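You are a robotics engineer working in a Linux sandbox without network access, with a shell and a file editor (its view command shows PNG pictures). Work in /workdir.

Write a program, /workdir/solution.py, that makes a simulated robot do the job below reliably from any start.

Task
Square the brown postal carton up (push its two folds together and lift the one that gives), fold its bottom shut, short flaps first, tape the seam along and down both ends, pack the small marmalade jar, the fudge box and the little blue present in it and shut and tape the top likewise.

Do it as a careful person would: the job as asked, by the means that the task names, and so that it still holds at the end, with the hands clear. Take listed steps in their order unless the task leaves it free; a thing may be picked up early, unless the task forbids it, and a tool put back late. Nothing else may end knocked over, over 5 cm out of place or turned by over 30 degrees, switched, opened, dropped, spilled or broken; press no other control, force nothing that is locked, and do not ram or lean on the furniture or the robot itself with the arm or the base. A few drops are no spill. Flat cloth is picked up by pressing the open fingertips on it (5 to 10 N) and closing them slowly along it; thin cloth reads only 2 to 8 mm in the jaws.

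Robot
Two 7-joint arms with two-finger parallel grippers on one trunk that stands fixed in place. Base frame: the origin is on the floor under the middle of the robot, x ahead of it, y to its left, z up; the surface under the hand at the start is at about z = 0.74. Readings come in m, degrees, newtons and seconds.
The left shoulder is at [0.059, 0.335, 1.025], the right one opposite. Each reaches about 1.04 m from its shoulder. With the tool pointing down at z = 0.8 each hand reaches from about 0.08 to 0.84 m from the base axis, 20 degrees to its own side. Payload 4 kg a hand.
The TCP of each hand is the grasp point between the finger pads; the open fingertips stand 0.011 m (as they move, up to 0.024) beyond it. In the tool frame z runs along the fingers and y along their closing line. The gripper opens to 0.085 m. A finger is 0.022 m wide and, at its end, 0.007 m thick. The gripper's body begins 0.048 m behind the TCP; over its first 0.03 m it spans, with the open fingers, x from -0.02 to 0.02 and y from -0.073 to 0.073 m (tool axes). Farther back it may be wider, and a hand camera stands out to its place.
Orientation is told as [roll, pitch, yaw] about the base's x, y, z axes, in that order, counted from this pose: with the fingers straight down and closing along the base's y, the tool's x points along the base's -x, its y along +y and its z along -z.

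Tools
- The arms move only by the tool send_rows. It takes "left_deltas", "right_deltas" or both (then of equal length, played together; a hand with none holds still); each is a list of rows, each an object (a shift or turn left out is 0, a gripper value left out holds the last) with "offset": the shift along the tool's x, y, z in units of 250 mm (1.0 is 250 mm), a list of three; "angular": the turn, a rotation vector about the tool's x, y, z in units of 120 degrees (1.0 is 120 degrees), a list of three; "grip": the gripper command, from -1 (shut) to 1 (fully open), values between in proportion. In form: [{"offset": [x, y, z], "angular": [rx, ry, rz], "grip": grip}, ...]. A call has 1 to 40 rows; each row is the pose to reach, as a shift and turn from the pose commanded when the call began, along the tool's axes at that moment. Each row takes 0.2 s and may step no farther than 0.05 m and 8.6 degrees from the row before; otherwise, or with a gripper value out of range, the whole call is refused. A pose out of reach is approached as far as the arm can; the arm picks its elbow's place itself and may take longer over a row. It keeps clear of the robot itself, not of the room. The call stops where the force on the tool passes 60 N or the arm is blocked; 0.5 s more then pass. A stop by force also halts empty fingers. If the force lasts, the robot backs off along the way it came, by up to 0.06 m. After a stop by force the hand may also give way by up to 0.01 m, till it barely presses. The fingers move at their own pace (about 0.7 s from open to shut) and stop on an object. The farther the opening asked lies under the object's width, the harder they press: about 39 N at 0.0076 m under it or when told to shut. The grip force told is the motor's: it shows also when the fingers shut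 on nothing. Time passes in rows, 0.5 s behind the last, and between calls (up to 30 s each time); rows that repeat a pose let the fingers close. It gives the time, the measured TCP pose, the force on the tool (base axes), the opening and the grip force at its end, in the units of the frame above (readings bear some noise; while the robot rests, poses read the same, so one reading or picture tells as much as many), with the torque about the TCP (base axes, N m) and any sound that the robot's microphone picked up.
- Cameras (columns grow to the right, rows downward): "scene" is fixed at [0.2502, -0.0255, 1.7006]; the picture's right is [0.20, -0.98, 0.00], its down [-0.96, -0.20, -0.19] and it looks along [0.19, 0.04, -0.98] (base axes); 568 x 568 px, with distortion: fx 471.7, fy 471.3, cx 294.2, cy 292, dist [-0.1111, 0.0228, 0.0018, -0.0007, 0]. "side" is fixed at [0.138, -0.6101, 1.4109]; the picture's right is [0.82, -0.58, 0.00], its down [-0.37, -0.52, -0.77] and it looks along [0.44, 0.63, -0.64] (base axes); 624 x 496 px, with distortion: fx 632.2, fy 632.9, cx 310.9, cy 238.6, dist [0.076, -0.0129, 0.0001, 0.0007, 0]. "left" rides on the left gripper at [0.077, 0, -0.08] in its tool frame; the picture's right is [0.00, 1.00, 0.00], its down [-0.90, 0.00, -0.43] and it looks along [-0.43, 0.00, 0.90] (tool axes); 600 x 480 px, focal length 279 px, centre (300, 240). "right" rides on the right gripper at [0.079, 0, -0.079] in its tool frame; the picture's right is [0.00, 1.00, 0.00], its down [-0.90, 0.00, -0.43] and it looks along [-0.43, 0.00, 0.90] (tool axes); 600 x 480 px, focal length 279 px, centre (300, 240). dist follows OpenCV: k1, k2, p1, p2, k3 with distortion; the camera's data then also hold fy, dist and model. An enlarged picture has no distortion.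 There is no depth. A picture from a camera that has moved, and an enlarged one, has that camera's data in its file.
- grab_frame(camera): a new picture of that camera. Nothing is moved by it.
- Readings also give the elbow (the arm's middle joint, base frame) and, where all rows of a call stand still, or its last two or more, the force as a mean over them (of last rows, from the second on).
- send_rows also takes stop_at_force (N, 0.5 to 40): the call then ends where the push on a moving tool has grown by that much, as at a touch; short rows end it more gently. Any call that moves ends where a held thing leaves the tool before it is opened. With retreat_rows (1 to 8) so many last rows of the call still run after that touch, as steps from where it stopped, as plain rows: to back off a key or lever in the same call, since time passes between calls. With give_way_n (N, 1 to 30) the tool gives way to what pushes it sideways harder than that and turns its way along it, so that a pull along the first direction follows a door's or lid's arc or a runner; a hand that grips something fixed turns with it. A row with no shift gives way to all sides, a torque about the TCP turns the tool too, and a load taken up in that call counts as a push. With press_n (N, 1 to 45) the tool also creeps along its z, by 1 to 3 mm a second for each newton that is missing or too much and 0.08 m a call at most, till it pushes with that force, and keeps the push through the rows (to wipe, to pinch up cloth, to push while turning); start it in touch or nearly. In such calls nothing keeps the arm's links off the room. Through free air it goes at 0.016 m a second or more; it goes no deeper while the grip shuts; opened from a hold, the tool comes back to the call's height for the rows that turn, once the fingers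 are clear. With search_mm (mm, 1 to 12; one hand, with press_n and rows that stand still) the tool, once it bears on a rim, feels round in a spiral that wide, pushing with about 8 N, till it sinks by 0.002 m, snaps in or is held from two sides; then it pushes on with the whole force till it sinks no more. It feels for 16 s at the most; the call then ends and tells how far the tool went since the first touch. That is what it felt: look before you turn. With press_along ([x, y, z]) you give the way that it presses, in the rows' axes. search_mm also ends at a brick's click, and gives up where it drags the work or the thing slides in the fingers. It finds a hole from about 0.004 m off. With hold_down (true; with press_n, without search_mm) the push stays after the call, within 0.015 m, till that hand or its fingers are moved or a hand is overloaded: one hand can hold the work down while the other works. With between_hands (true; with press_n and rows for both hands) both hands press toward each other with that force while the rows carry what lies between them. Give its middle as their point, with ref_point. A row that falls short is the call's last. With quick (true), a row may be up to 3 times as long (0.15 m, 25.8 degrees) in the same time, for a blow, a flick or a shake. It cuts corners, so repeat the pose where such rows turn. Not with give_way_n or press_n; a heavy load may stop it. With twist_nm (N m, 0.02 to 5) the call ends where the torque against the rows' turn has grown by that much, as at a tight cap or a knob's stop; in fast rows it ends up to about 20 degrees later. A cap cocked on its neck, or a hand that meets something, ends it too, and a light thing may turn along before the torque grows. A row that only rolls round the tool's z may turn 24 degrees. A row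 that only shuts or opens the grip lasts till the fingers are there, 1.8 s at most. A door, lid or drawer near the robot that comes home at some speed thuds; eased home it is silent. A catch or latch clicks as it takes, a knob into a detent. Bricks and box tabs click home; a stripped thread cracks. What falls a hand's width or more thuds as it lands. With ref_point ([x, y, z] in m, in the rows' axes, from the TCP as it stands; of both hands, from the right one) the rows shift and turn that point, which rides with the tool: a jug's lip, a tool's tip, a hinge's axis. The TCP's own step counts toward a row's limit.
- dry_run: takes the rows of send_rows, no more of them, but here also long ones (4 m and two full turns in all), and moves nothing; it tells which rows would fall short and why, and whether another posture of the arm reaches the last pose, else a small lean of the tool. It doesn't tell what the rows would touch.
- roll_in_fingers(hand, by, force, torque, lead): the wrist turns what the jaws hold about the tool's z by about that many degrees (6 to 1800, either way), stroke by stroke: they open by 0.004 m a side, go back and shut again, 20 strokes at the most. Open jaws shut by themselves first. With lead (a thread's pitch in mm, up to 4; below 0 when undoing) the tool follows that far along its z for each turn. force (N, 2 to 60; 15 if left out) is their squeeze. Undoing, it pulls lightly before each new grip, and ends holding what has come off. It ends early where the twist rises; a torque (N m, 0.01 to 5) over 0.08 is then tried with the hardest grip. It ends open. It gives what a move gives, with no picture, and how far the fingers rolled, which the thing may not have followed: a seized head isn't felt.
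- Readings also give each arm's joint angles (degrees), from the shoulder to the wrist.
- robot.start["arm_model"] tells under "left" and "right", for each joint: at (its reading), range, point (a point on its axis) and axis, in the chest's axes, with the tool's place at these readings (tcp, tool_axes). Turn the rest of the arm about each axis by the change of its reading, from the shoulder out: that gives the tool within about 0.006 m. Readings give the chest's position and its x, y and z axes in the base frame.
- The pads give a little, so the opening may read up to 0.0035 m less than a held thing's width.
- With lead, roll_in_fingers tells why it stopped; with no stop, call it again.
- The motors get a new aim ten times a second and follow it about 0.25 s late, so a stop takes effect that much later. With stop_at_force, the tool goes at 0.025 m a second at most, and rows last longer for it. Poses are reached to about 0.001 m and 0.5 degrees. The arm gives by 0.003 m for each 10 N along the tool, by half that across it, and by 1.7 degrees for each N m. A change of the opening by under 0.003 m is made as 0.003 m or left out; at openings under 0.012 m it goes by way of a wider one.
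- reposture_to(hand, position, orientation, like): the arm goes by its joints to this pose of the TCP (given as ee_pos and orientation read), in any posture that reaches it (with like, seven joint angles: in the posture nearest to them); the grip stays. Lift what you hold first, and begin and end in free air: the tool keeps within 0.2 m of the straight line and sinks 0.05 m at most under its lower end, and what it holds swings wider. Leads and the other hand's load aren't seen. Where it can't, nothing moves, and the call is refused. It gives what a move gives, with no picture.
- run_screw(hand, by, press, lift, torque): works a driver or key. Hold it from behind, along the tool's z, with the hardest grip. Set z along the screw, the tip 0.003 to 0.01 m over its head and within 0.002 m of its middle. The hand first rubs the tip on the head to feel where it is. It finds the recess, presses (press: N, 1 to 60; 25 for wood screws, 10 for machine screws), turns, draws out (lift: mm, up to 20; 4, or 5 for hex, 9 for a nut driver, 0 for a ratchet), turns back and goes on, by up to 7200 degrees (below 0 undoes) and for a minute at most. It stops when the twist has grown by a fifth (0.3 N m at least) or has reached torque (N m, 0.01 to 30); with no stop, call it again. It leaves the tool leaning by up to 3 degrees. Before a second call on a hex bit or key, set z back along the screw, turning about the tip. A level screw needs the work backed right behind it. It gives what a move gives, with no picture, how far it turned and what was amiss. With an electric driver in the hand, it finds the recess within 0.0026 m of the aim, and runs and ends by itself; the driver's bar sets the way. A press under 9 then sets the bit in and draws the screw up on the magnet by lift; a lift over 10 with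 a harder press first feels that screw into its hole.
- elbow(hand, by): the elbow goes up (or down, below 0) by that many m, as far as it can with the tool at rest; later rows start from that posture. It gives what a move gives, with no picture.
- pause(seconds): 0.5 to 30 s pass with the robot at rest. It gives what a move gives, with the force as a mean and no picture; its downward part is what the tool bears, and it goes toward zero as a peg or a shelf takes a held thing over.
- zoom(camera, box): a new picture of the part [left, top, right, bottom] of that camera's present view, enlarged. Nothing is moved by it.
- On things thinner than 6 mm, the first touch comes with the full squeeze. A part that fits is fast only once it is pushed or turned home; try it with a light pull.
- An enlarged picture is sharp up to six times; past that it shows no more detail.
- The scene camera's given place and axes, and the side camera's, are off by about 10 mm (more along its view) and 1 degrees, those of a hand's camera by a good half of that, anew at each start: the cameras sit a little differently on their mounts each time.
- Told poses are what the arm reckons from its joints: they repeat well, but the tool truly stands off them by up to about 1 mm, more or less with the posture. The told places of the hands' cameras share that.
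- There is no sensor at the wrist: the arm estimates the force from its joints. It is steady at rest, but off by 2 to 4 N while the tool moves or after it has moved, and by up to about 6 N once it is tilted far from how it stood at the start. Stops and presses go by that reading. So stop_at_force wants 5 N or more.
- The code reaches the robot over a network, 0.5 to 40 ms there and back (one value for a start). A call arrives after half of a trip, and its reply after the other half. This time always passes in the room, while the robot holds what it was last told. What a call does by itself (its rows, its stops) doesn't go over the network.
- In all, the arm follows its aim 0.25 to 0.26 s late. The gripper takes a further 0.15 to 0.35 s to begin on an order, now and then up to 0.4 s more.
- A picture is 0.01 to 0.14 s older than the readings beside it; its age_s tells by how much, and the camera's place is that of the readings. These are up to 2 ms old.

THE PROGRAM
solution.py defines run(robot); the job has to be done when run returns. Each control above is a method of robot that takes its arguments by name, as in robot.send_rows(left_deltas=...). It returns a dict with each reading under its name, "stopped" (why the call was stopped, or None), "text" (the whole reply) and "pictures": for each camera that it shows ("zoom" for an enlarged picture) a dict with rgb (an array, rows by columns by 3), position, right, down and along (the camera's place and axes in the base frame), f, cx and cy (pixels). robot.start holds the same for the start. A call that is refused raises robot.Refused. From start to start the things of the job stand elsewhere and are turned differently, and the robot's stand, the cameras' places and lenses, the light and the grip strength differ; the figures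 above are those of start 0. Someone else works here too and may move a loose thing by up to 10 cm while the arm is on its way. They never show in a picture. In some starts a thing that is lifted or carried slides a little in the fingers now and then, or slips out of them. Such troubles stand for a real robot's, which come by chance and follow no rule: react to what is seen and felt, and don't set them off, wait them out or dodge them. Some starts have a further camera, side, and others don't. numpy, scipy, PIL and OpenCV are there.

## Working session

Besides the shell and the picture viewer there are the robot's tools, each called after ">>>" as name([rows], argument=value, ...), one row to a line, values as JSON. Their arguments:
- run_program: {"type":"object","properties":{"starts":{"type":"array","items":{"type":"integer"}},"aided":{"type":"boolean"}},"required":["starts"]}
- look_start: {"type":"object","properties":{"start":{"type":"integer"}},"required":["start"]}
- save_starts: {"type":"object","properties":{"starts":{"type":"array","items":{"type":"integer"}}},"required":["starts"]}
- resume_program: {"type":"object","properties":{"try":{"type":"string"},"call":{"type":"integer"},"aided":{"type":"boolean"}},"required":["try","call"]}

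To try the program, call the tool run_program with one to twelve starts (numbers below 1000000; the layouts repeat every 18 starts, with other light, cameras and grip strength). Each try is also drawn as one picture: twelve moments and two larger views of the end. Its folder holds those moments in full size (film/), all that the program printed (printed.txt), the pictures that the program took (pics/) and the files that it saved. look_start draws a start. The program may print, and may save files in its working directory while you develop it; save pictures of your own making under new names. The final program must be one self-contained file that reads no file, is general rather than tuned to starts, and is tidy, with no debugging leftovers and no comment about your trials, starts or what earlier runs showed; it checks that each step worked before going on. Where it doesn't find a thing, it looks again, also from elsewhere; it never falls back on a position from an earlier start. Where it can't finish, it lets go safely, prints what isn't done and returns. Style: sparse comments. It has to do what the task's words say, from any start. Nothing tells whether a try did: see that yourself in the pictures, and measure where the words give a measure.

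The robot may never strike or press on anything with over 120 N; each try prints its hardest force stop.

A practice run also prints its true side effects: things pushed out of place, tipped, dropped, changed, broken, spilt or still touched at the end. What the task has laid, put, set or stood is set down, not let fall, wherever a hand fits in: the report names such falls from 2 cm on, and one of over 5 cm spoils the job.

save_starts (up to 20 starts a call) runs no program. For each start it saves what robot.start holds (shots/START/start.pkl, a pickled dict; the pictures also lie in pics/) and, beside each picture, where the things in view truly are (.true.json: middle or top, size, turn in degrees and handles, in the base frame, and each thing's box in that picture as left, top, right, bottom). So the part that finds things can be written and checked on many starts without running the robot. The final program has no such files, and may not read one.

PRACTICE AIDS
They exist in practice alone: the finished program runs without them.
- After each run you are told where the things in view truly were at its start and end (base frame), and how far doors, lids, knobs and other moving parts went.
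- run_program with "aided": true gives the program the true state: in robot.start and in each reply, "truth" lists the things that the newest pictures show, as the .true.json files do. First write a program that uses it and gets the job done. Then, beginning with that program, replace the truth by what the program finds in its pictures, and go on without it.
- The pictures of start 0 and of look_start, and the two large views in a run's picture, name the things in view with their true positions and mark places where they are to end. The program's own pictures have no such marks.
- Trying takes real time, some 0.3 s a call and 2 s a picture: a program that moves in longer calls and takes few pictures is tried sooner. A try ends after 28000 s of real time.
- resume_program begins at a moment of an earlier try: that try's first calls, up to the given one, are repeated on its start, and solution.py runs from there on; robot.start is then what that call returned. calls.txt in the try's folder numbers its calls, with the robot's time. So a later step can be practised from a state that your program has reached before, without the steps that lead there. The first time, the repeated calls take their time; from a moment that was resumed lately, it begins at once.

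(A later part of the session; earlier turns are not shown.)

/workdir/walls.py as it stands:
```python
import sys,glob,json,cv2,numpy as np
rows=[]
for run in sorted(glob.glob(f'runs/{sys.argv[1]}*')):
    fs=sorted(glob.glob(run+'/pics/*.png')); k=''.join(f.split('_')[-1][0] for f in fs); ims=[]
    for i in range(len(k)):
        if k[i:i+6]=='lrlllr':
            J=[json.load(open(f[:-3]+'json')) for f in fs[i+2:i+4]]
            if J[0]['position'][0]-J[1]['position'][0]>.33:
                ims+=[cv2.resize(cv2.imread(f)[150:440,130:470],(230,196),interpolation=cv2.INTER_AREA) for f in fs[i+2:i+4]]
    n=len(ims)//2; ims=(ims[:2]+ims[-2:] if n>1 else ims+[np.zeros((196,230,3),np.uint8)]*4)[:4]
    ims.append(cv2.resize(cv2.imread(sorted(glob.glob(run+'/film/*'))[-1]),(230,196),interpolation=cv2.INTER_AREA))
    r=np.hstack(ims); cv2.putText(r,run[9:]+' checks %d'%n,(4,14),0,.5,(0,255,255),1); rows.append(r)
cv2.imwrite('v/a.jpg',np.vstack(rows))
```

View /workdir/v/a.jpg

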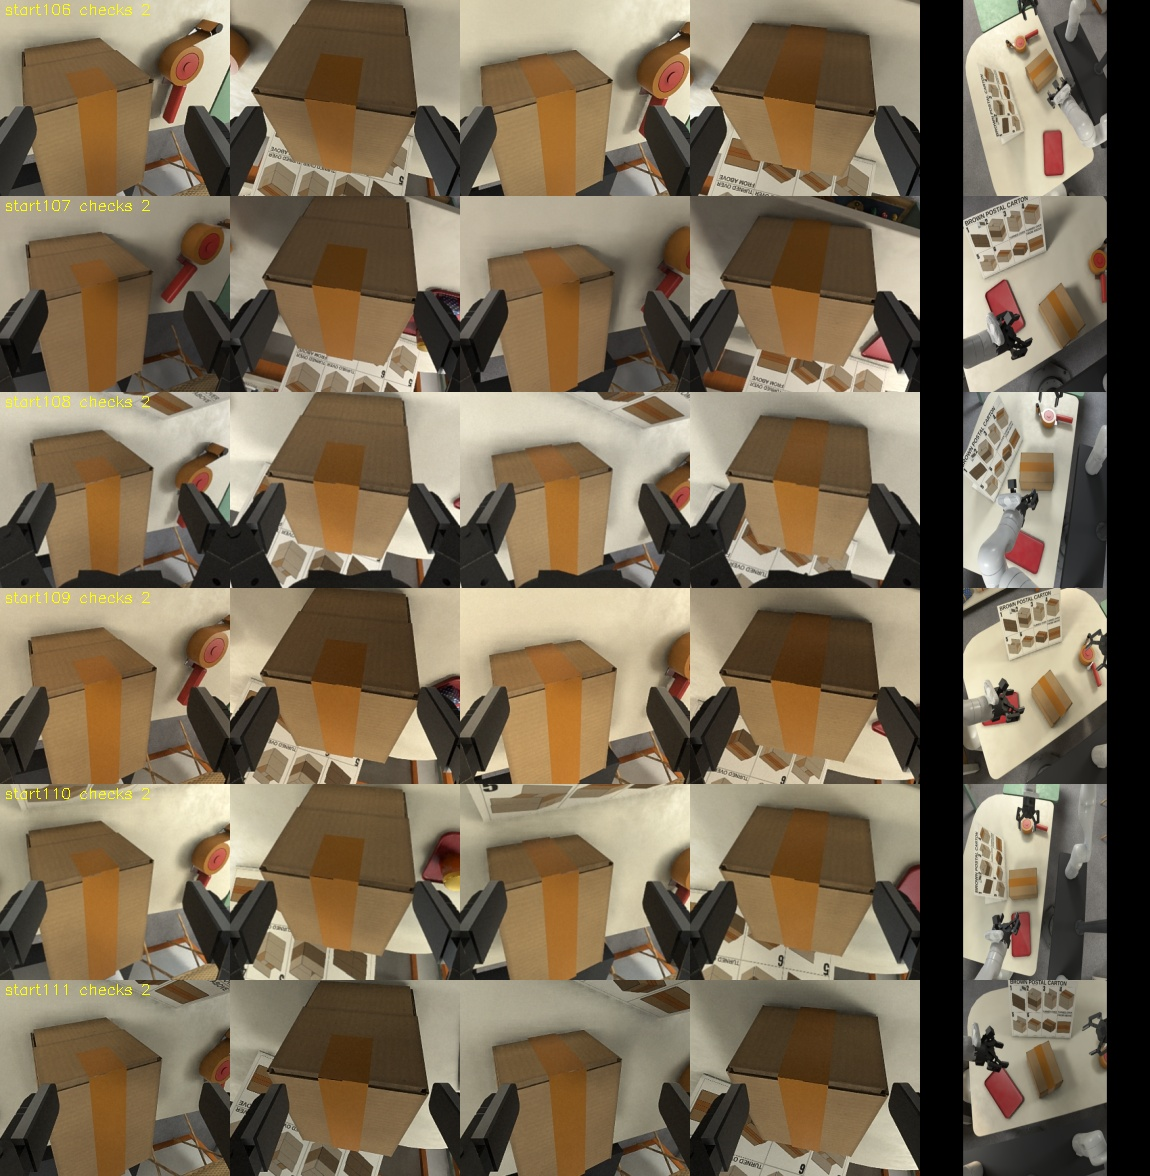

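>>> run_program(starts=[112,113,114,115,116,117])

```text
start 112: the program ran to its end; ended at 697 s after 289 calls; force stops 0; side effects: none; picture: runs/076_start112/film.png
truly, at the start (base frame, m): brown postal carton middle [0.459, -0.113, 0.742], turned -82.0 degrees; small marmalade jar middle [0.483, 0.105, 0.772], turned 152.0 degrees; brown postal carton inside top [0.41, -0.119, 0.818], turned -82.0 degrees; fudge box middle [0.52, 0.176, 0.76], turned 155.0 degrees; little blue present middle [0.558, 0.247, 0.762], turned 150.0 degrees; brown postal carton back wall middle [0.479, -0.261, 0.751], turned to 178.0 degrees (shut 90.0, open 0.0); brown postal carton right wall middle [0.483, -0.291, 0.744], turned to 2.0 degrees (shut 90.0, open 0.0); brown postal carton back top flap middle [0.572, -0.249, 0.751], turned to 0.0 degrees (shut 90.0, open 0.0); brown postal carton back bottom flap middle [0.386, -0.274, 0.751], turned to 0.0 degrees (shut 90.0, open 0.0); brown postal carton right top flap middle [0.572, -0.279, 0.744], turned to -0.0 degrees (shut 90.0, open 0.0); brown postal carton right bottom flap middle [0.394, -0.303, 0.744], turned to -0.0 degrees (shut 90.0, open 0.0); red present tray middle [0.52, 0.176, 0.746], turned 152.0 degrees; brown postal carton left wall middle [0.455, -0.083, 0.748], turned to 2.0 degrees (shut 90.0, open 0.0); brown postal carton front top flap middle [0.552, -0.1, 0.742], turned to 0.0 degrees (shut 90.0, open 0.0); brown postal carton front bottom flap middle [0.366, -0.125, 0.742], turned to 0.0 degrees (shut 90.0, open 0.0); brown postal carton left top flap middle [0.544, -0.071, 0.748], turned to 0.0 degrees (shut 90.0, open 0.0)
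truly, at the end (base frame, m): brown postal carton middle [0.421, -0.1, 0.797], turned 13.0 degrees; small marmalade jar middle [0.432, -0.176, 0.772], turned 123.0 degrees; brown postal carton inside top [0.438, -0.175, 0.748], turned 13.0 degrees; fudge box middle [0.476, -0.121, 0.763], turned -173.0 degrees; little blue present middle [0.502, -0.196, 0.765], turned -178.0 degrees; brown postal carton back top flap middle [0.446, -0.213, 0.853], turned to 90.3 degrees (shut 90.0, open 0.0); brown postal carton front top flap middle [0.429, -0.137, 0.853], turned to 90.3 degrees (shut 90.0, open 0.0); brown postal carton left top flap middle [0.371, -0.191, 0.849], turned to 90.0 degrees (shut 90.0, open 0.0); brown postal carton right top flap middle [0.504, -0.16, 0.849], turned to 90.0 degrees (shut 90.0, open 0.0); brown postal carton back wall middle [0.454, -0.25, 0.797], turned to 89.8 degrees (shut 90.0, open 0.0); brown postal carton left wall middle [0.333, -0.199, 0.797], turned to 90.2 degrees (shut 90.0, open 0.0); brown postal carton right wall middle [0.542, -0.151, 0.797], turned to 90.2 degrees (shut 90.0, open 0.0); red tape gun middle [0.437, -0.58, 0.769], turned 2.0 degrees; red present tray middle [0.52, 0.176, 0.746], turned 152.0 degrees; brown postal carton back bottom flap middle [0.446, -0.213, 0.742], turned to 90.0 degrees (shut 90.0, open 0.0); brown postal carton front bottom flap middle [0.429, -0.137, 0.742], turned to 90.0 degrees (shut 90.0, open 0.0)
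truly, parts that move: brown postal carton back wall turns from 90 (shut) to 0 (open) degrees: 178 at the start, 46.6 to 178 on the way, 89.8 at the end; brown postal carton right wall turns from 90 (shut) to 0 (open) degrees: 2 at the start, 2 to 133.4 on the way, 90.2 at the end; brown postal carton back top flap turns from 90 (shut) to 0 (open) degrees: 0 at the start, 0 to 90.3 on the way, 90.3 at the end; brown postal carton back bottom flap turns from 90 (shut) to 0 (open) degrees: 0 at the start, 0 to 90.3 on the way, 90 at the end; brown postal carton right top flap turns from 90 (shut) to 0 (open) degrees: -0 at the start, -0 to 139.9 on the way, 90 at the end; brown postal carton right bottom flap turns from 90 (shut) to 0 (open) degrees: -0 at the start, -0 to 143.5 on the way, 89.7 at the end; brown postal carton left wall turns from 90 (shut) to 0 (open) degrees: 2 at the start, 2 to 133.4 on the way, 90.2 at the end; brown postal carton front top flap turns from 90 (shut) to 0 (open) degrees: 0 at the start, -1.4 to 90.3 on the way, 90.3 at the end
The carton is packed, and taped shut at the bottom and the top.

start 113: the program ran to its end; ended at 770 s after 323 calls; force stops 0; side effects: none; picture: runs/076_start113/film.png
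truly, at the start (base frame, m): brown postal carton middle [0.517, -0.19, 0.742], turned -88.0 degrees; small marmalade jar middle [0.443, 0.112, 0.772], turned 111.0 degrees; brown postal carton inside top [0.468, -0.192, 0.818], turned -88.0 degrees; fudge box middle [0.518, 0.141, 0.76], turned 114.0 degrees; little blue present middle [0.592, 0.17, 0.762], turned 109.0 degrees; red present tray middle [0.518, 0.141, 0.746], turned 111.0 degrees; brown postal carton left wall middle [0.516, -0.16, 0.748], turned to 2.0 degrees (shut 90.0, open 0.0); brown postal carton back wall middle [0.524, -0.339, 0.751], turned to 178.0 degrees (shut 90.0, open 0.0); brown postal carton left bottom flap middle [0.426, -0.163, 0.748], turned to 0.0 degrees (shut 90.0, open 0.0); brown postal carton front bottom flap middle [0.424, -0.194, 0.742], turned to 0.0 degrees (shut 90.0, open 0.0); brown postal carton back bottom flap middle [0.43, -0.343, 0.751], turned to 0.0 degrees (shut 90.0, open 0.0); brown postal carton right wall middle [0.525, -0.37, 0.744], turned to 2.0 degrees (shut 90.0, open 0.0); brown postal carton right bottom flap middle [0.435, -0.373, 0.744], turned to -0.0 degrees (shut 90.0, open 0.0); brown postal carton left top flap middle [0.606, -0.156, 0.748], turned to 0.0 degrees (shut 90.0, open 0.0); brown postal carton front top flap middle [0.611, -0.186, 0.742], turned to 0.0 degrees (shut 90.0, open 0.0); brown postal carton back top flap middle [0.618, -0.335, 0.751], turned to 0.0 degrees (shut 90.0, open 0.0)
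truly, at the end (base frame, m): brown postal carton middle [0.422, -0.1, 0.797], turned 13.0 degrees; small marmalade jar middle [0.433, -0.175, 0.772], turned 83.0 degrees; brown postal carton inside top [0.439, -0.174, 0.748], turned 13.0 degrees; fudge box middle [0.478, -0.12, 0.763], turned -173.0 degrees; little blue present middle [0.503, -0.196, 0.765], turned -178.0 degrees; brown postal carton front top flap middle [0.431, -0.137, 0.853], turned to 90.3 degrees (shut 90.0, open 0.0); brown postal carton back top flap middle [0.447, -0.213, 0.853], turned to 90.2 degrees (shut 90.0, open 0.0); brown postal carton left top flap middle [0.372, -0.19, 0.849], turned to 90.0 degrees (shut 90.0, open 0.0); brown postal carton right top flap middle [0.506, -0.159, 0.849], turned to 90.0 degrees (shut 90.0, open 0.0); brown postal carton back wall middle [0.455, -0.25, 0.797], turned to 89.6 degrees (shut 90.0, open 0.0); brown postal carton left wall middle [0.335, -0.199, 0.797], turned to 90.4 degrees (shut 90.0, open 0.0); brown postal carton right wall middle [0.543, -0.151, 0.797], turned to 90.4 degrees (shut 90.0, open 0.0); red present tray middle [0.518, 0.141, 0.746], turned 111.0 degrees; brown postal carton front bottom flap middle [0.431, -0.137, 0.742], turned to 90.0 degrees (shut 90.0, open 0.0); brown postal carton back bottom flap middle [0.447, -0.213, 0.742], turned to 90.0 degrees (shut 90.0, open 0.0); brown postal carton left bottom flap middle [0.372, -0.19, 0.745], turned to 89.7 degrees (shut 90.0, open 0.0)
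truly, parts that move: brown postal carton left wall turns from 90 (shut) to 0 (open) degrees: 2 at the start, 2 to 132.9 on the way, 90.4 at the end; brown postal carton back wall turns from 90 (shut) to 0 (open) degrees: 178 at the start, 47.1 to 178 on the way, 89.6 at the end; brown postal carton left bottom flap turns from 90 (shut) to 0 (open) degrees: 0 at the start, 0 to 141.1 on the way, 89.7 at the end; brown postal carton front bottom flap turns from 90 (shut) to 0 (open) degrees: 0 at the start, 0 to 90.3 on the way, 90 at the end; brown postal carton back bottom flap turns from 90 (shut) to 0 (open) degrees: 0 at the start, 0 to 90.3 on the way, 90 at the end; brown postal carton right wall turns from 90 (shut) to 0 (open) degrees: 2 at the start, 2 to 132.9 on the way, 90.4 at the end; brown postal carton right bottom flap turns from 90 (shut) to 0 (open) degrees: -0 at the start, -0 to 143.4 on the way, 89.7 at the end; brown postal carton left top flap turns from 90 (shut) to 0 (open) degrees: 0 at the start, 0 to 143 on the way, 90 at the end
The carton is packed, and taped shut at the bottom and the top.

start 114: the program ran to its end; ended at 811 s after 347 calls; force stops 0; side effects: none; picture: runs/076_start114/film.png
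truly, at the start (base frame, m): brown postal carton middle [0.518, -0.213, 0.742], turned -90.0 degrees; small marmalade jar middle [0.648, 0.14, 0.772], turned -21.0 degrees; brown postal carton inside top [0.468, -0.214, 0.818], turned -90.0 degrees; fudge box middle [0.619, 0.066, 0.76], turned -18.0 degrees; little blue present middle [0.59, -0.009, 0.762], turned -23.0 degrees; red present tray middle [0.619, 0.066, 0.746], turned -21.0 degrees; brown postal carton back wall middle [0.519, -0.363, 0.751], turned to 178.0 degrees (shut 90.0, open 0.0); brown postal carton back bottom flap middle [0.425, -0.364, 0.751], turned to 0.0 degrees (shut 90.0, open 0.0); brown postal carton right wall middle [0.519, -0.393, 0.744], turned to 2.0 degrees (shut 90.0, open 0.0); brown postal carton right bottom flap middle [0.429, -0.394, 0.744], turned to -0.0 degrees (shut 90.0, open 0.0); brown postal carton back top flap middle [0.613, -0.362, 0.751], turned to 0.0 degrees (shut 90.0, open 0.0); brown postal carton right top flap middle [0.609, -0.393, 0.744], turned to -0.0 degrees (shut 90.0, open 0.0); brown postal carton left wall middle [0.518, -0.183, 0.748], turned to 2.0 degrees (shut 90.0, open 0.0); brown postal carton front bottom flap middle [0.424, -0.214, 0.742], turned to 0.0 degrees (shut 90.0, open 0.0); brown postal carton left top flap middle [0.608, -0.183, 0.748], turned to 0.0 degrees (shut 90.0, open 0.0); brown postal carton left bottom flap middle [0.428, -0.184, 0.748], turned to 0.0 degrees (shut 90.0, open 0.0)
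truly, at the end (base frame, m): brown postal carton middle [0.424, -0.102, 0.797], turned 12.0 degrees; small marmalade jar middle [0.431, -0.18, 0.774], turned -10.0 degrees; brown postal carton inside top [0.44, -0.177, 0.748], turned 12.0 degrees; fudge box middle [0.48, -0.126, 0.763], turned 7.0 degrees; little blue present middle [0.501, -0.201, 0.765], turned 1.0 degrees; brown postal carton back top flap middle [0.447, -0.216, 0.853], turned to 90.2 degrees (shut 90.0, open 0.0); brown postal carton front top flap middle [0.432, -0.14, 0.853], turned to 90.3 degrees (shut 90.0, open 0.0); brown postal carton left top flap middle [0.373, -0.192, 0.849], turned to 90.0 degrees (shut 90.0, open 0.0); brown postal carton right top flap middle [0.507, -0.163, 0.849], turned to 90.0 degrees (shut 90.0, open 0.0); brown postal carton back wall middle [0.455, -0.253, 0.797], turned to 89.7 degrees (shut 90.0, open 0.0); brown postal carton left wall middle [0.335, -0.2, 0.797], turned to 90.3 degrees (shut 90.0, open 0.0); brown postal carton right wall middle [0.544, -0.156, 0.797], turned to 90.3 degrees (shut 90.0, open 0.0); brown postal carton back bottom flap middle [0.447, -0.216, 0.742], turned to 90.0 degrees (shut 90.0, open 0.0); brown postal carton front bottom flap middle [0.432, -0.14, 0.742], turned to 90.0 degrees (shut 90.0, open 0.0); red present tray middle [0.619, 0.066, 0.746], turned -21.0 degrees; brown postal carton left bottom flap middle [0.373, -0.192, 0.745], turned to 89.7 degrees (shut 90.0, open 0.0)
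truly, parts that move: brown postal carton back wall turns from 90 (shut) to 0 (open) degrees: 178 at the start, 46.7 to 178 on the way, 89.7 at the end; brown postal carton back bottom flap turns from 90 (shut) to 0 (open) degrees: 0 at the start, 0 to 90.3 on the way, 90 at the end; brown postal carton right wall turns from 90 (shut) to 0 (open) degrees: 2 at the start, 2 to 133.3 on the way, 90.3 at the end; brown postal carton right bottom flap turns from 90 (shut) to 0 (open) degrees: -0 at the start, -0 to 144.2 on the way, 89.7 at the end; brown postal carton back top flap turns from 90 (shut) to 0 (open) degrees: 0 at the start, -0.5 to 90.3 on the way, 90.2 at the end; brown postal carton right top flap turns from 90 (shut) to 0 (open) degrees: -0 at the start, -0 to 139.1 on the way, 90 at the end; brown postal carton left wall turns from 90 (shut) to 0 (open) degrees: 2 at the start, 2 to 133.3 on the way, 90.3 at the end; brown postal carton front bottom flap turns from 90 (shut) to 0 (open) degrees: 0 at the start, 0 to 90.3 on the way, 90 at the end
The carton is packed, and taped shut at the bottom and the top.

start 115: the program ran to its end; ended at 703 s after 292 calls; force stops 0; side effects: none; picture: runs/076_start115/film.png
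truly, at the start (base frame, m): brown postal carton middle [0.4, -0.215, 0.742], turned -90.0 degrees; small marmalade jar middle [0.358, 0.057, 0.772], turned -164.0 degrees; brown postal carton inside top [0.35, -0.215, 0.818], turned -90.0 degrees; fudge box middle [0.336, 0.134, 0.76], turned -161.0 degrees; little blue present middle [0.314, 0.211, 0.762], turned -166.0 degrees; brown postal carton back top flap middle [0.494, -0.365, 0.751], turned to 0.0 degrees (shut 90.0, open 0.0); brown postal carton right top flap middle [0.49, -0.395, 0.744], turned to -0.0 degrees (shut 90.0, open 0.0); brown postal carton back wall middle [0.4, -0.365, 0.751], turned to 178.0 degrees (shut 90.0, open 0.0); brown postal carton right wall middle [0.4, -0.395, 0.744], turned to 2.0 degrees (shut 90.0, open 0.0); brown postal carton front top flap middle [0.494, -0.215, 0.742], turned to 0.0 degrees (shut 90.0, open 0.0); brown postal carton left top flap middle [0.49, -0.185, 0.748], turned to 0.0 degrees (shut 90.0, open 0.0); brown postal carton back bottom flap middle [0.306, -0.365, 0.751], turned to 0.0 degrees (shut 90.0, open 0.0); brown postal carton right bottom flap middle [0.31, -0.395, 0.744], turned to -0.0 degrees (shut 90.0, open 0.0); carton leaflet middle [0.76, -0.27, 0.873], turned -90.0 degrees; brown postal carton left wall middle [0.4, -0.185, 0.748], turned to 2.0 degrees (shut 90.0, open 0.0); red tape gun middle [0.42, -0.61, 0.769], turned 0.0 degrees
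truly, at the end (base frame, m): brown postal carton middle [0.422, -0.102, 0.797], turned 12.0 degrees; small marmalade jar middle [0.432, -0.179, 0.772], turned 32.0 degrees; brown postal carton inside top [0.438, -0.177, 0.748], turned 12.0 degrees; fudge box middle [0.475, -0.123, 0.763], turned 8.0 degrees; little blue present middle [0.501, -0.199, 0.765], turned 0.0 degrees; brown postal carton back top flap middle [0.445, -0.215, 0.853], turned to 90.2 degrees (shut 90.0, open 0.0); brown postal carton front top flap middle [0.43, -0.139, 0.853], turned to 90.3 degrees (shut 90.0, open 0.0); brown postal carton left top flap middle [0.37, -0.192, 0.849], turned to 90.0 degrees (shut 90.0, open 0.0); brown postal carton right top flap middle [0.504, -0.162, 0.849], turned to 90.0 degrees (shut 90.0, open 0.0); brown postal carton back wall middle [0.453, -0.253, 0.797], turned to 89.6 degrees (shut 90.0, open 0.0); brown postal carton left wall middle [0.333, -0.2, 0.797], turned to 90.4 degrees (shut 90.0, open 0.0); brown postal carton right wall middle [0.542, -0.155, 0.797], turned to 90.4 degrees (shut 90.0, open 0.0); red present tray middle [0.336, 0.134, 0.746], turned -164.0 degrees; brown postal carton back bottom flap middle [0.445, -0.215, 0.742], turned to 90.0 degrees (shut 90.0, open 0.0); brown postal carton front bottom flap middle [0.43, -0.139, 0.742], turned to 90.0 degrees (shut 90.0, open 0.0); red tape gun middle [0.421, -0.606, 0.769], turned 2.0 degrees
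truly, parts that move: brown postal carton back top flap turns from 90 (shut) to 0 (open) degrees: 0 at the start, -0.2 to 90.3 on the way, 90.2 at the end; brown postal carton right top flap turns from 90 (shut) to 0 (open) degrees: -0 at the start, -0 to 140.4 on the way, 90 at the end; brown postal carton back wall turns from 90 (shut) to 0 (open) degrees: 178 at the start, 46.8 to 178 on the way, 89.6 at the end; brown postal carton right wall turns from 90 (shut) to 0 (open) degrees: 2 at the start, 2 to 133.2 on the way, 90.4 at the end; brown postal carton front top flap turns from 90 (shut) to 0 (open) degrees: 0 at the start, -1.5 to 90.3 on the way, 90.3 at the end; brown postal carton left top flap turns from 90 (shut) to 0 (open) degrees: 0 at the start, 0 to 141.6 on the way, 90 at the end; brown postal carton back bottom flap turns from 90 (shut) to 0 (open) degrees: 0 at the start, 0 to 90.3 on the way, 90 at the end; brown postal carton right bottom flap turns from 90 (shut) to 0 (open) degrees: -0 at the start, -0 to 142.6 on the way, 89.7 at the end
The carton is packed, and taped shut at the bottom and the top.

start 116: the program ran to its end; ended at 707 s after 295 calls; force stops 0; side effects: none; picture: runs/076_start116/film.png
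truly, at the start (base frame, m): brown postal carton middle [0.364, -0.075, 0.742], turned -86.0 degrees; small marmalade jar middle [0.323, 0.216, 0.772], turned 109.0 degrees; brown postal carton inside top [0.315, -0.078, 0.818], turned -86.0 degrees; fudge box middle [0.399, 0.242, 0.76], turned 112.0 degrees; little blue present middle [0.474, 0.268, 0.762], turned 107.0 degrees; brown postal carton back top flap middle [0.468, -0.217, 0.751], turned to 0.0 degrees (shut 90.0, open 0.0); brown postal carton front top flap middle [0.458, -0.068, 0.742], turned to 0.0 degrees (shut 90.0, open 0.0); brown postal carton left top flap middle [0.452, -0.038, 0.748], turned to 0.0 degrees (shut 90.0, open 0.0); brown postal carton back wall middle [0.375, -0.224, 0.751], turned to 178.0 degrees (shut 90.0, open 0.0); brown postal carton left wall middle [0.362, -0.045, 0.748], turned to 2.0 degrees (shut 90.0, open 0.0); brown postal carton right top flap middle [0.467, -0.248, 0.744], turned to -0.0 degrees (shut 90.0, open 0.0); brown postal carton right wall middle [0.377, -0.254, 0.744], turned to 2.0 degrees (shut 90.0, open 0.0); brown postal carton back bottom flap middle [0.281, -0.231, 0.751], turned to 0.0 degrees (shut 90.0, open 0.0); brown postal carton left bottom flap middle [0.272, -0.051, 0.748], turned to 0.0 degrees (shut 90.0, open 0.0); brown postal carton front bottom flap middle [0.271, -0.081, 0.742], turned to 0.0 degrees (shut 90.0, open 0.0); brown postal carton right bottom flap middle [0.287, -0.261, 0.744], turned to -0.0 degrees (shut 90.0, open 0.0)
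truly, at the end (base frame, m): brown postal carton middle [0.423, -0.099, 0.797], turned 12.0 degrees; small marmalade jar middle [0.43, -0.175, 0.774], turned -145.0 degrees; brown postal carton inside top [0.44, -0.174, 0.748], turned 12.0 degrees; fudge box middle [0.477, -0.12, 0.763], turned 8.0 degrees; little blue present middle [0.501, -0.194, 0.765], turned 2.0 degrees; brown postal carton front top flap middle [0.431, -0.136, 0.853], turned to 90.3 degrees (shut 90.0, open 0.0); brown postal carton back top flap middle [0.447, -0.212, 0.853], turned to 90.2 degrees (shut 90.0, open 0.0); brown postal carton left top flap middle [0.372, -0.189, 0.849], turned to 90.0 degrees (shut 90.0, open 0.0); brown postal carton right top flap middle [0.506, -0.159, 0.849], turned to 90.0 degrees (shut 90.0, open 0.0); brown postal carton back wall middle [0.455, -0.249, 0.797], turned to 89.8 degrees (shut 90.0, open 0.0); red tape gun middle [0.416, -0.515, 0.769], turned 10.0 degrees; brown postal carton left wall middle [0.335, -0.197, 0.797], turned to 90.2 degrees (shut 90.0, open 0.0); brown postal carton right wall middle [0.544, -0.151, 0.797], turned to 90.2 degrees (shut 90.0, open 0.0); brown postal carton front bottom flap middle [0.431, -0.136, 0.742], turned to 90.0 degrees (shut 90.0, open 0.0); brown postal carton back bottom flap middle [0.447, -0.212, 0.742], turned to 90.0 degrees (shut 90.0, open 0.0); brown postal carton left bottom flap middle [0.372, -0.189, 0.745], turned to 89.7 degrees (shut 90.0, open 0.0)
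truly, parts that move: brown postal carton back top flap turns from 90 (shut) to 0 (open) degrees: 0 at the start, 0 to 90.3 on the way, 90.2 at the end; brown postal carton front top flap turns from 90 (shut) to 0 (open) degrees: 0 at the start, -1.4 to 90.3 on the way, 90.3 at the end; brown postal carton left top flap turns from 90 (shut) to 0 (open) degrees: 0 at the start, 0 to 139.2 on the way, 90 at the end; brown postal carton back wall turns from 90 (shut) to 0 (open) degrees: 178 at the start, 47.1 to 178 on the way, 89.8 at the end; brown postal carton left wall turns from 90 (shut) to 0 (open) degrees: 2 at the start, 2 to 132.9 on the way, 90.2 at the end; brown postal carton right top flap turns from 90 (shut) to 0 (open) degrees: -0 at the start, -0 to 141.1 on the way, 90 at the end; brown postal carton right wall turns from 90 (shut) to 0 (open) degrees: 2 at the start, 2 to 132.9 on the way, 90.2 at the end; brown postal carton back bottom flap turns from 90 (shut) to 0 (open) degrees: 0 at the start, 0 to 90.3 on the way, 90 at the end
The carton is packed, and taped shut at the bottom and the top.

start 117: the program ran to its end; ended at 728 s after 306 calls; force stops 0; side effects: none; picture: runs/076_start117/film.png
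truly, at the start (base frame, m): brown postal carton middle [0.452, -0.157, 0.742], turned -80.0 degrees; small marmalade jar middle [0.517, 0.084, 0.772], turned -121.0 degrees; brown postal carton inside top [0.403, -0.166, 0.818], turned -80.0 degrees; fudge box middle [0.448, 0.125, 0.76], turned -118.0 degrees; little blue present middle [0.38, 0.166, 0.762], turned -123.0 degrees; red present tray middle [0.448, 0.125, 0.746], turned -121.0 degrees; brown postal carton back wall middle [0.479, -0.304, 0.751], turned to 178.0 degrees (shut 90.0, open 0.0); brown postal carton back top flap middle [0.571, -0.288, 0.751], turned to 0.0 degrees (shut 90.0, open 0.0); brown postal carton back bottom flap middle [0.387, -0.321, 0.751], turned to 0.0 degrees (shut 90.0, open 0.0); brown postal carton left wall middle [0.447, -0.127, 0.748], turned to 2.0 degrees (shut 90.0, open 0.0); brown postal carton front top flap middle [0.544, -0.14, 0.742], turned to 0.0 degrees (shut 90.0, open 0.0); brown postal carton left top flap middle [0.535, -0.111, 0.748], turned to 0.0 degrees (shut 90.0, open 0.0); brown postal carton front bottom flap middle [0.36, -0.174, 0.742], turned to 0.0 degrees (shut 90.0, open 0.0); brown postal carton left bottom flap middle [0.358, -0.144, 0.748], turned to 0.0 degrees (shut 90.0, open 0.0); carton leaflet middle [0.848, -0.176, 0.873], turned -76.0 degrees; red tape gun middle [0.499, -0.604, 0.769], turned -4.0 degrees
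truly, at the end (base frame, m): brown postal carton middle [0.421, -0.098, 0.797], turned 12.0 degrees; small marmalade jar middle [0.432, -0.175, 0.772], turned -150.0 degrees; brown postal carton inside top [0.438, -0.173, 0.748], turned 12.0 degrees; fudge box middle [0.476, -0.119, 0.763], turned -173.0 degrees; little blue present middle [0.501, -0.195, 0.765], turned 2.0 degrees; brown postal carton front top flap middle [0.429, -0.136, 0.853], turned to 90.3 degrees (shut 90.0, open 0.0); brown postal carton back top flap middle [0.444, -0.211, 0.853], turned to 90.2 degrees (shut 90.0, open 0.0); brown postal carton right top flap middle [0.504, -0.158, 0.849], turned to 90.0 degrees (shut 90.0, open 0.0); brown postal carton left top flap middle [0.37, -0.189, 0.849], turned to 90.0 degrees (shut 90.0, open 0.0); brown postal carton back wall middle [0.453, -0.249, 0.797], turned to 89.5 degrees (shut 90.0, open 0.0); red present tray middle [0.448, 0.125, 0.746], turned -121.0 degrees; brown postal carton left wall middle [0.333, -0.196, 0.797], turned to 90.5 degrees (shut 90.0, open 0.0); brown postal carton right wall middle [0.541, -0.151, 0.797], turned to 90.5 degrees (shut 90.0, open 0.0); brown postal carton front bottom flap middle [0.429, -0.136, 0.742], turned to 90.0 degrees (shut 90.0, open 0.0); brown postal carton back bottom flap middle [0.444, -0.211, 0.742], turned to 90.0 degrees (shut 90.0, open 0.0); brown postal carton left bottom flap middle [0.37, -0.189, 0.745], turned to 89.7 degrees (shut 90.0, open 0.0)
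truly, parts that move: brown postal carton back wall turns from 90 (shut) to 0 (open) degrees: 178 at the start, 46.8 to 178 on the way, 89.5 at the end; brown postal carton back top flap turns from 90 (shut) to 0 (open) degrees: 0 at the start, 0 to 90.3 on the way, 90.2 at the end; brown postal carton back bottom flap turns from 90 (shut) to 0 (open) degrees: 0 at the start, 0 to 90.3 on the way, 90 at the end; brown postal carton left wall turns from 90 (shut) to 0 (open) degrees: 2 at the start, 2 to 133.2 on the way, 90.5 at the end; brown postal carton front top flap turns from 90 (shut) to 0 (open) degrees: 0 at the start, -1.5 to 90.3 on the way, 90.3 at the end; brown postal carton left top flap turns from 90 (shut) to 0 (open) degrees: 0 at the start, 0 to 139.6 on the way, 90 at the end; brown postal carton front bottom flap turns from 90 (shut) to 0 (open) degrees: 0 at the start, 0 to 90.3 on the way, 90 at the end; brown postal carton left bottom flap turns from 90 (shut) to 0 (open) degrees: 0 at the start, 0 to 139.2 on the way, 89.7 at the end
The carton is packed, and taped shut at the bottom and the top.
```

```bash
cd /workdir && python3 walls.py 076
```

```text
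(no output)
```

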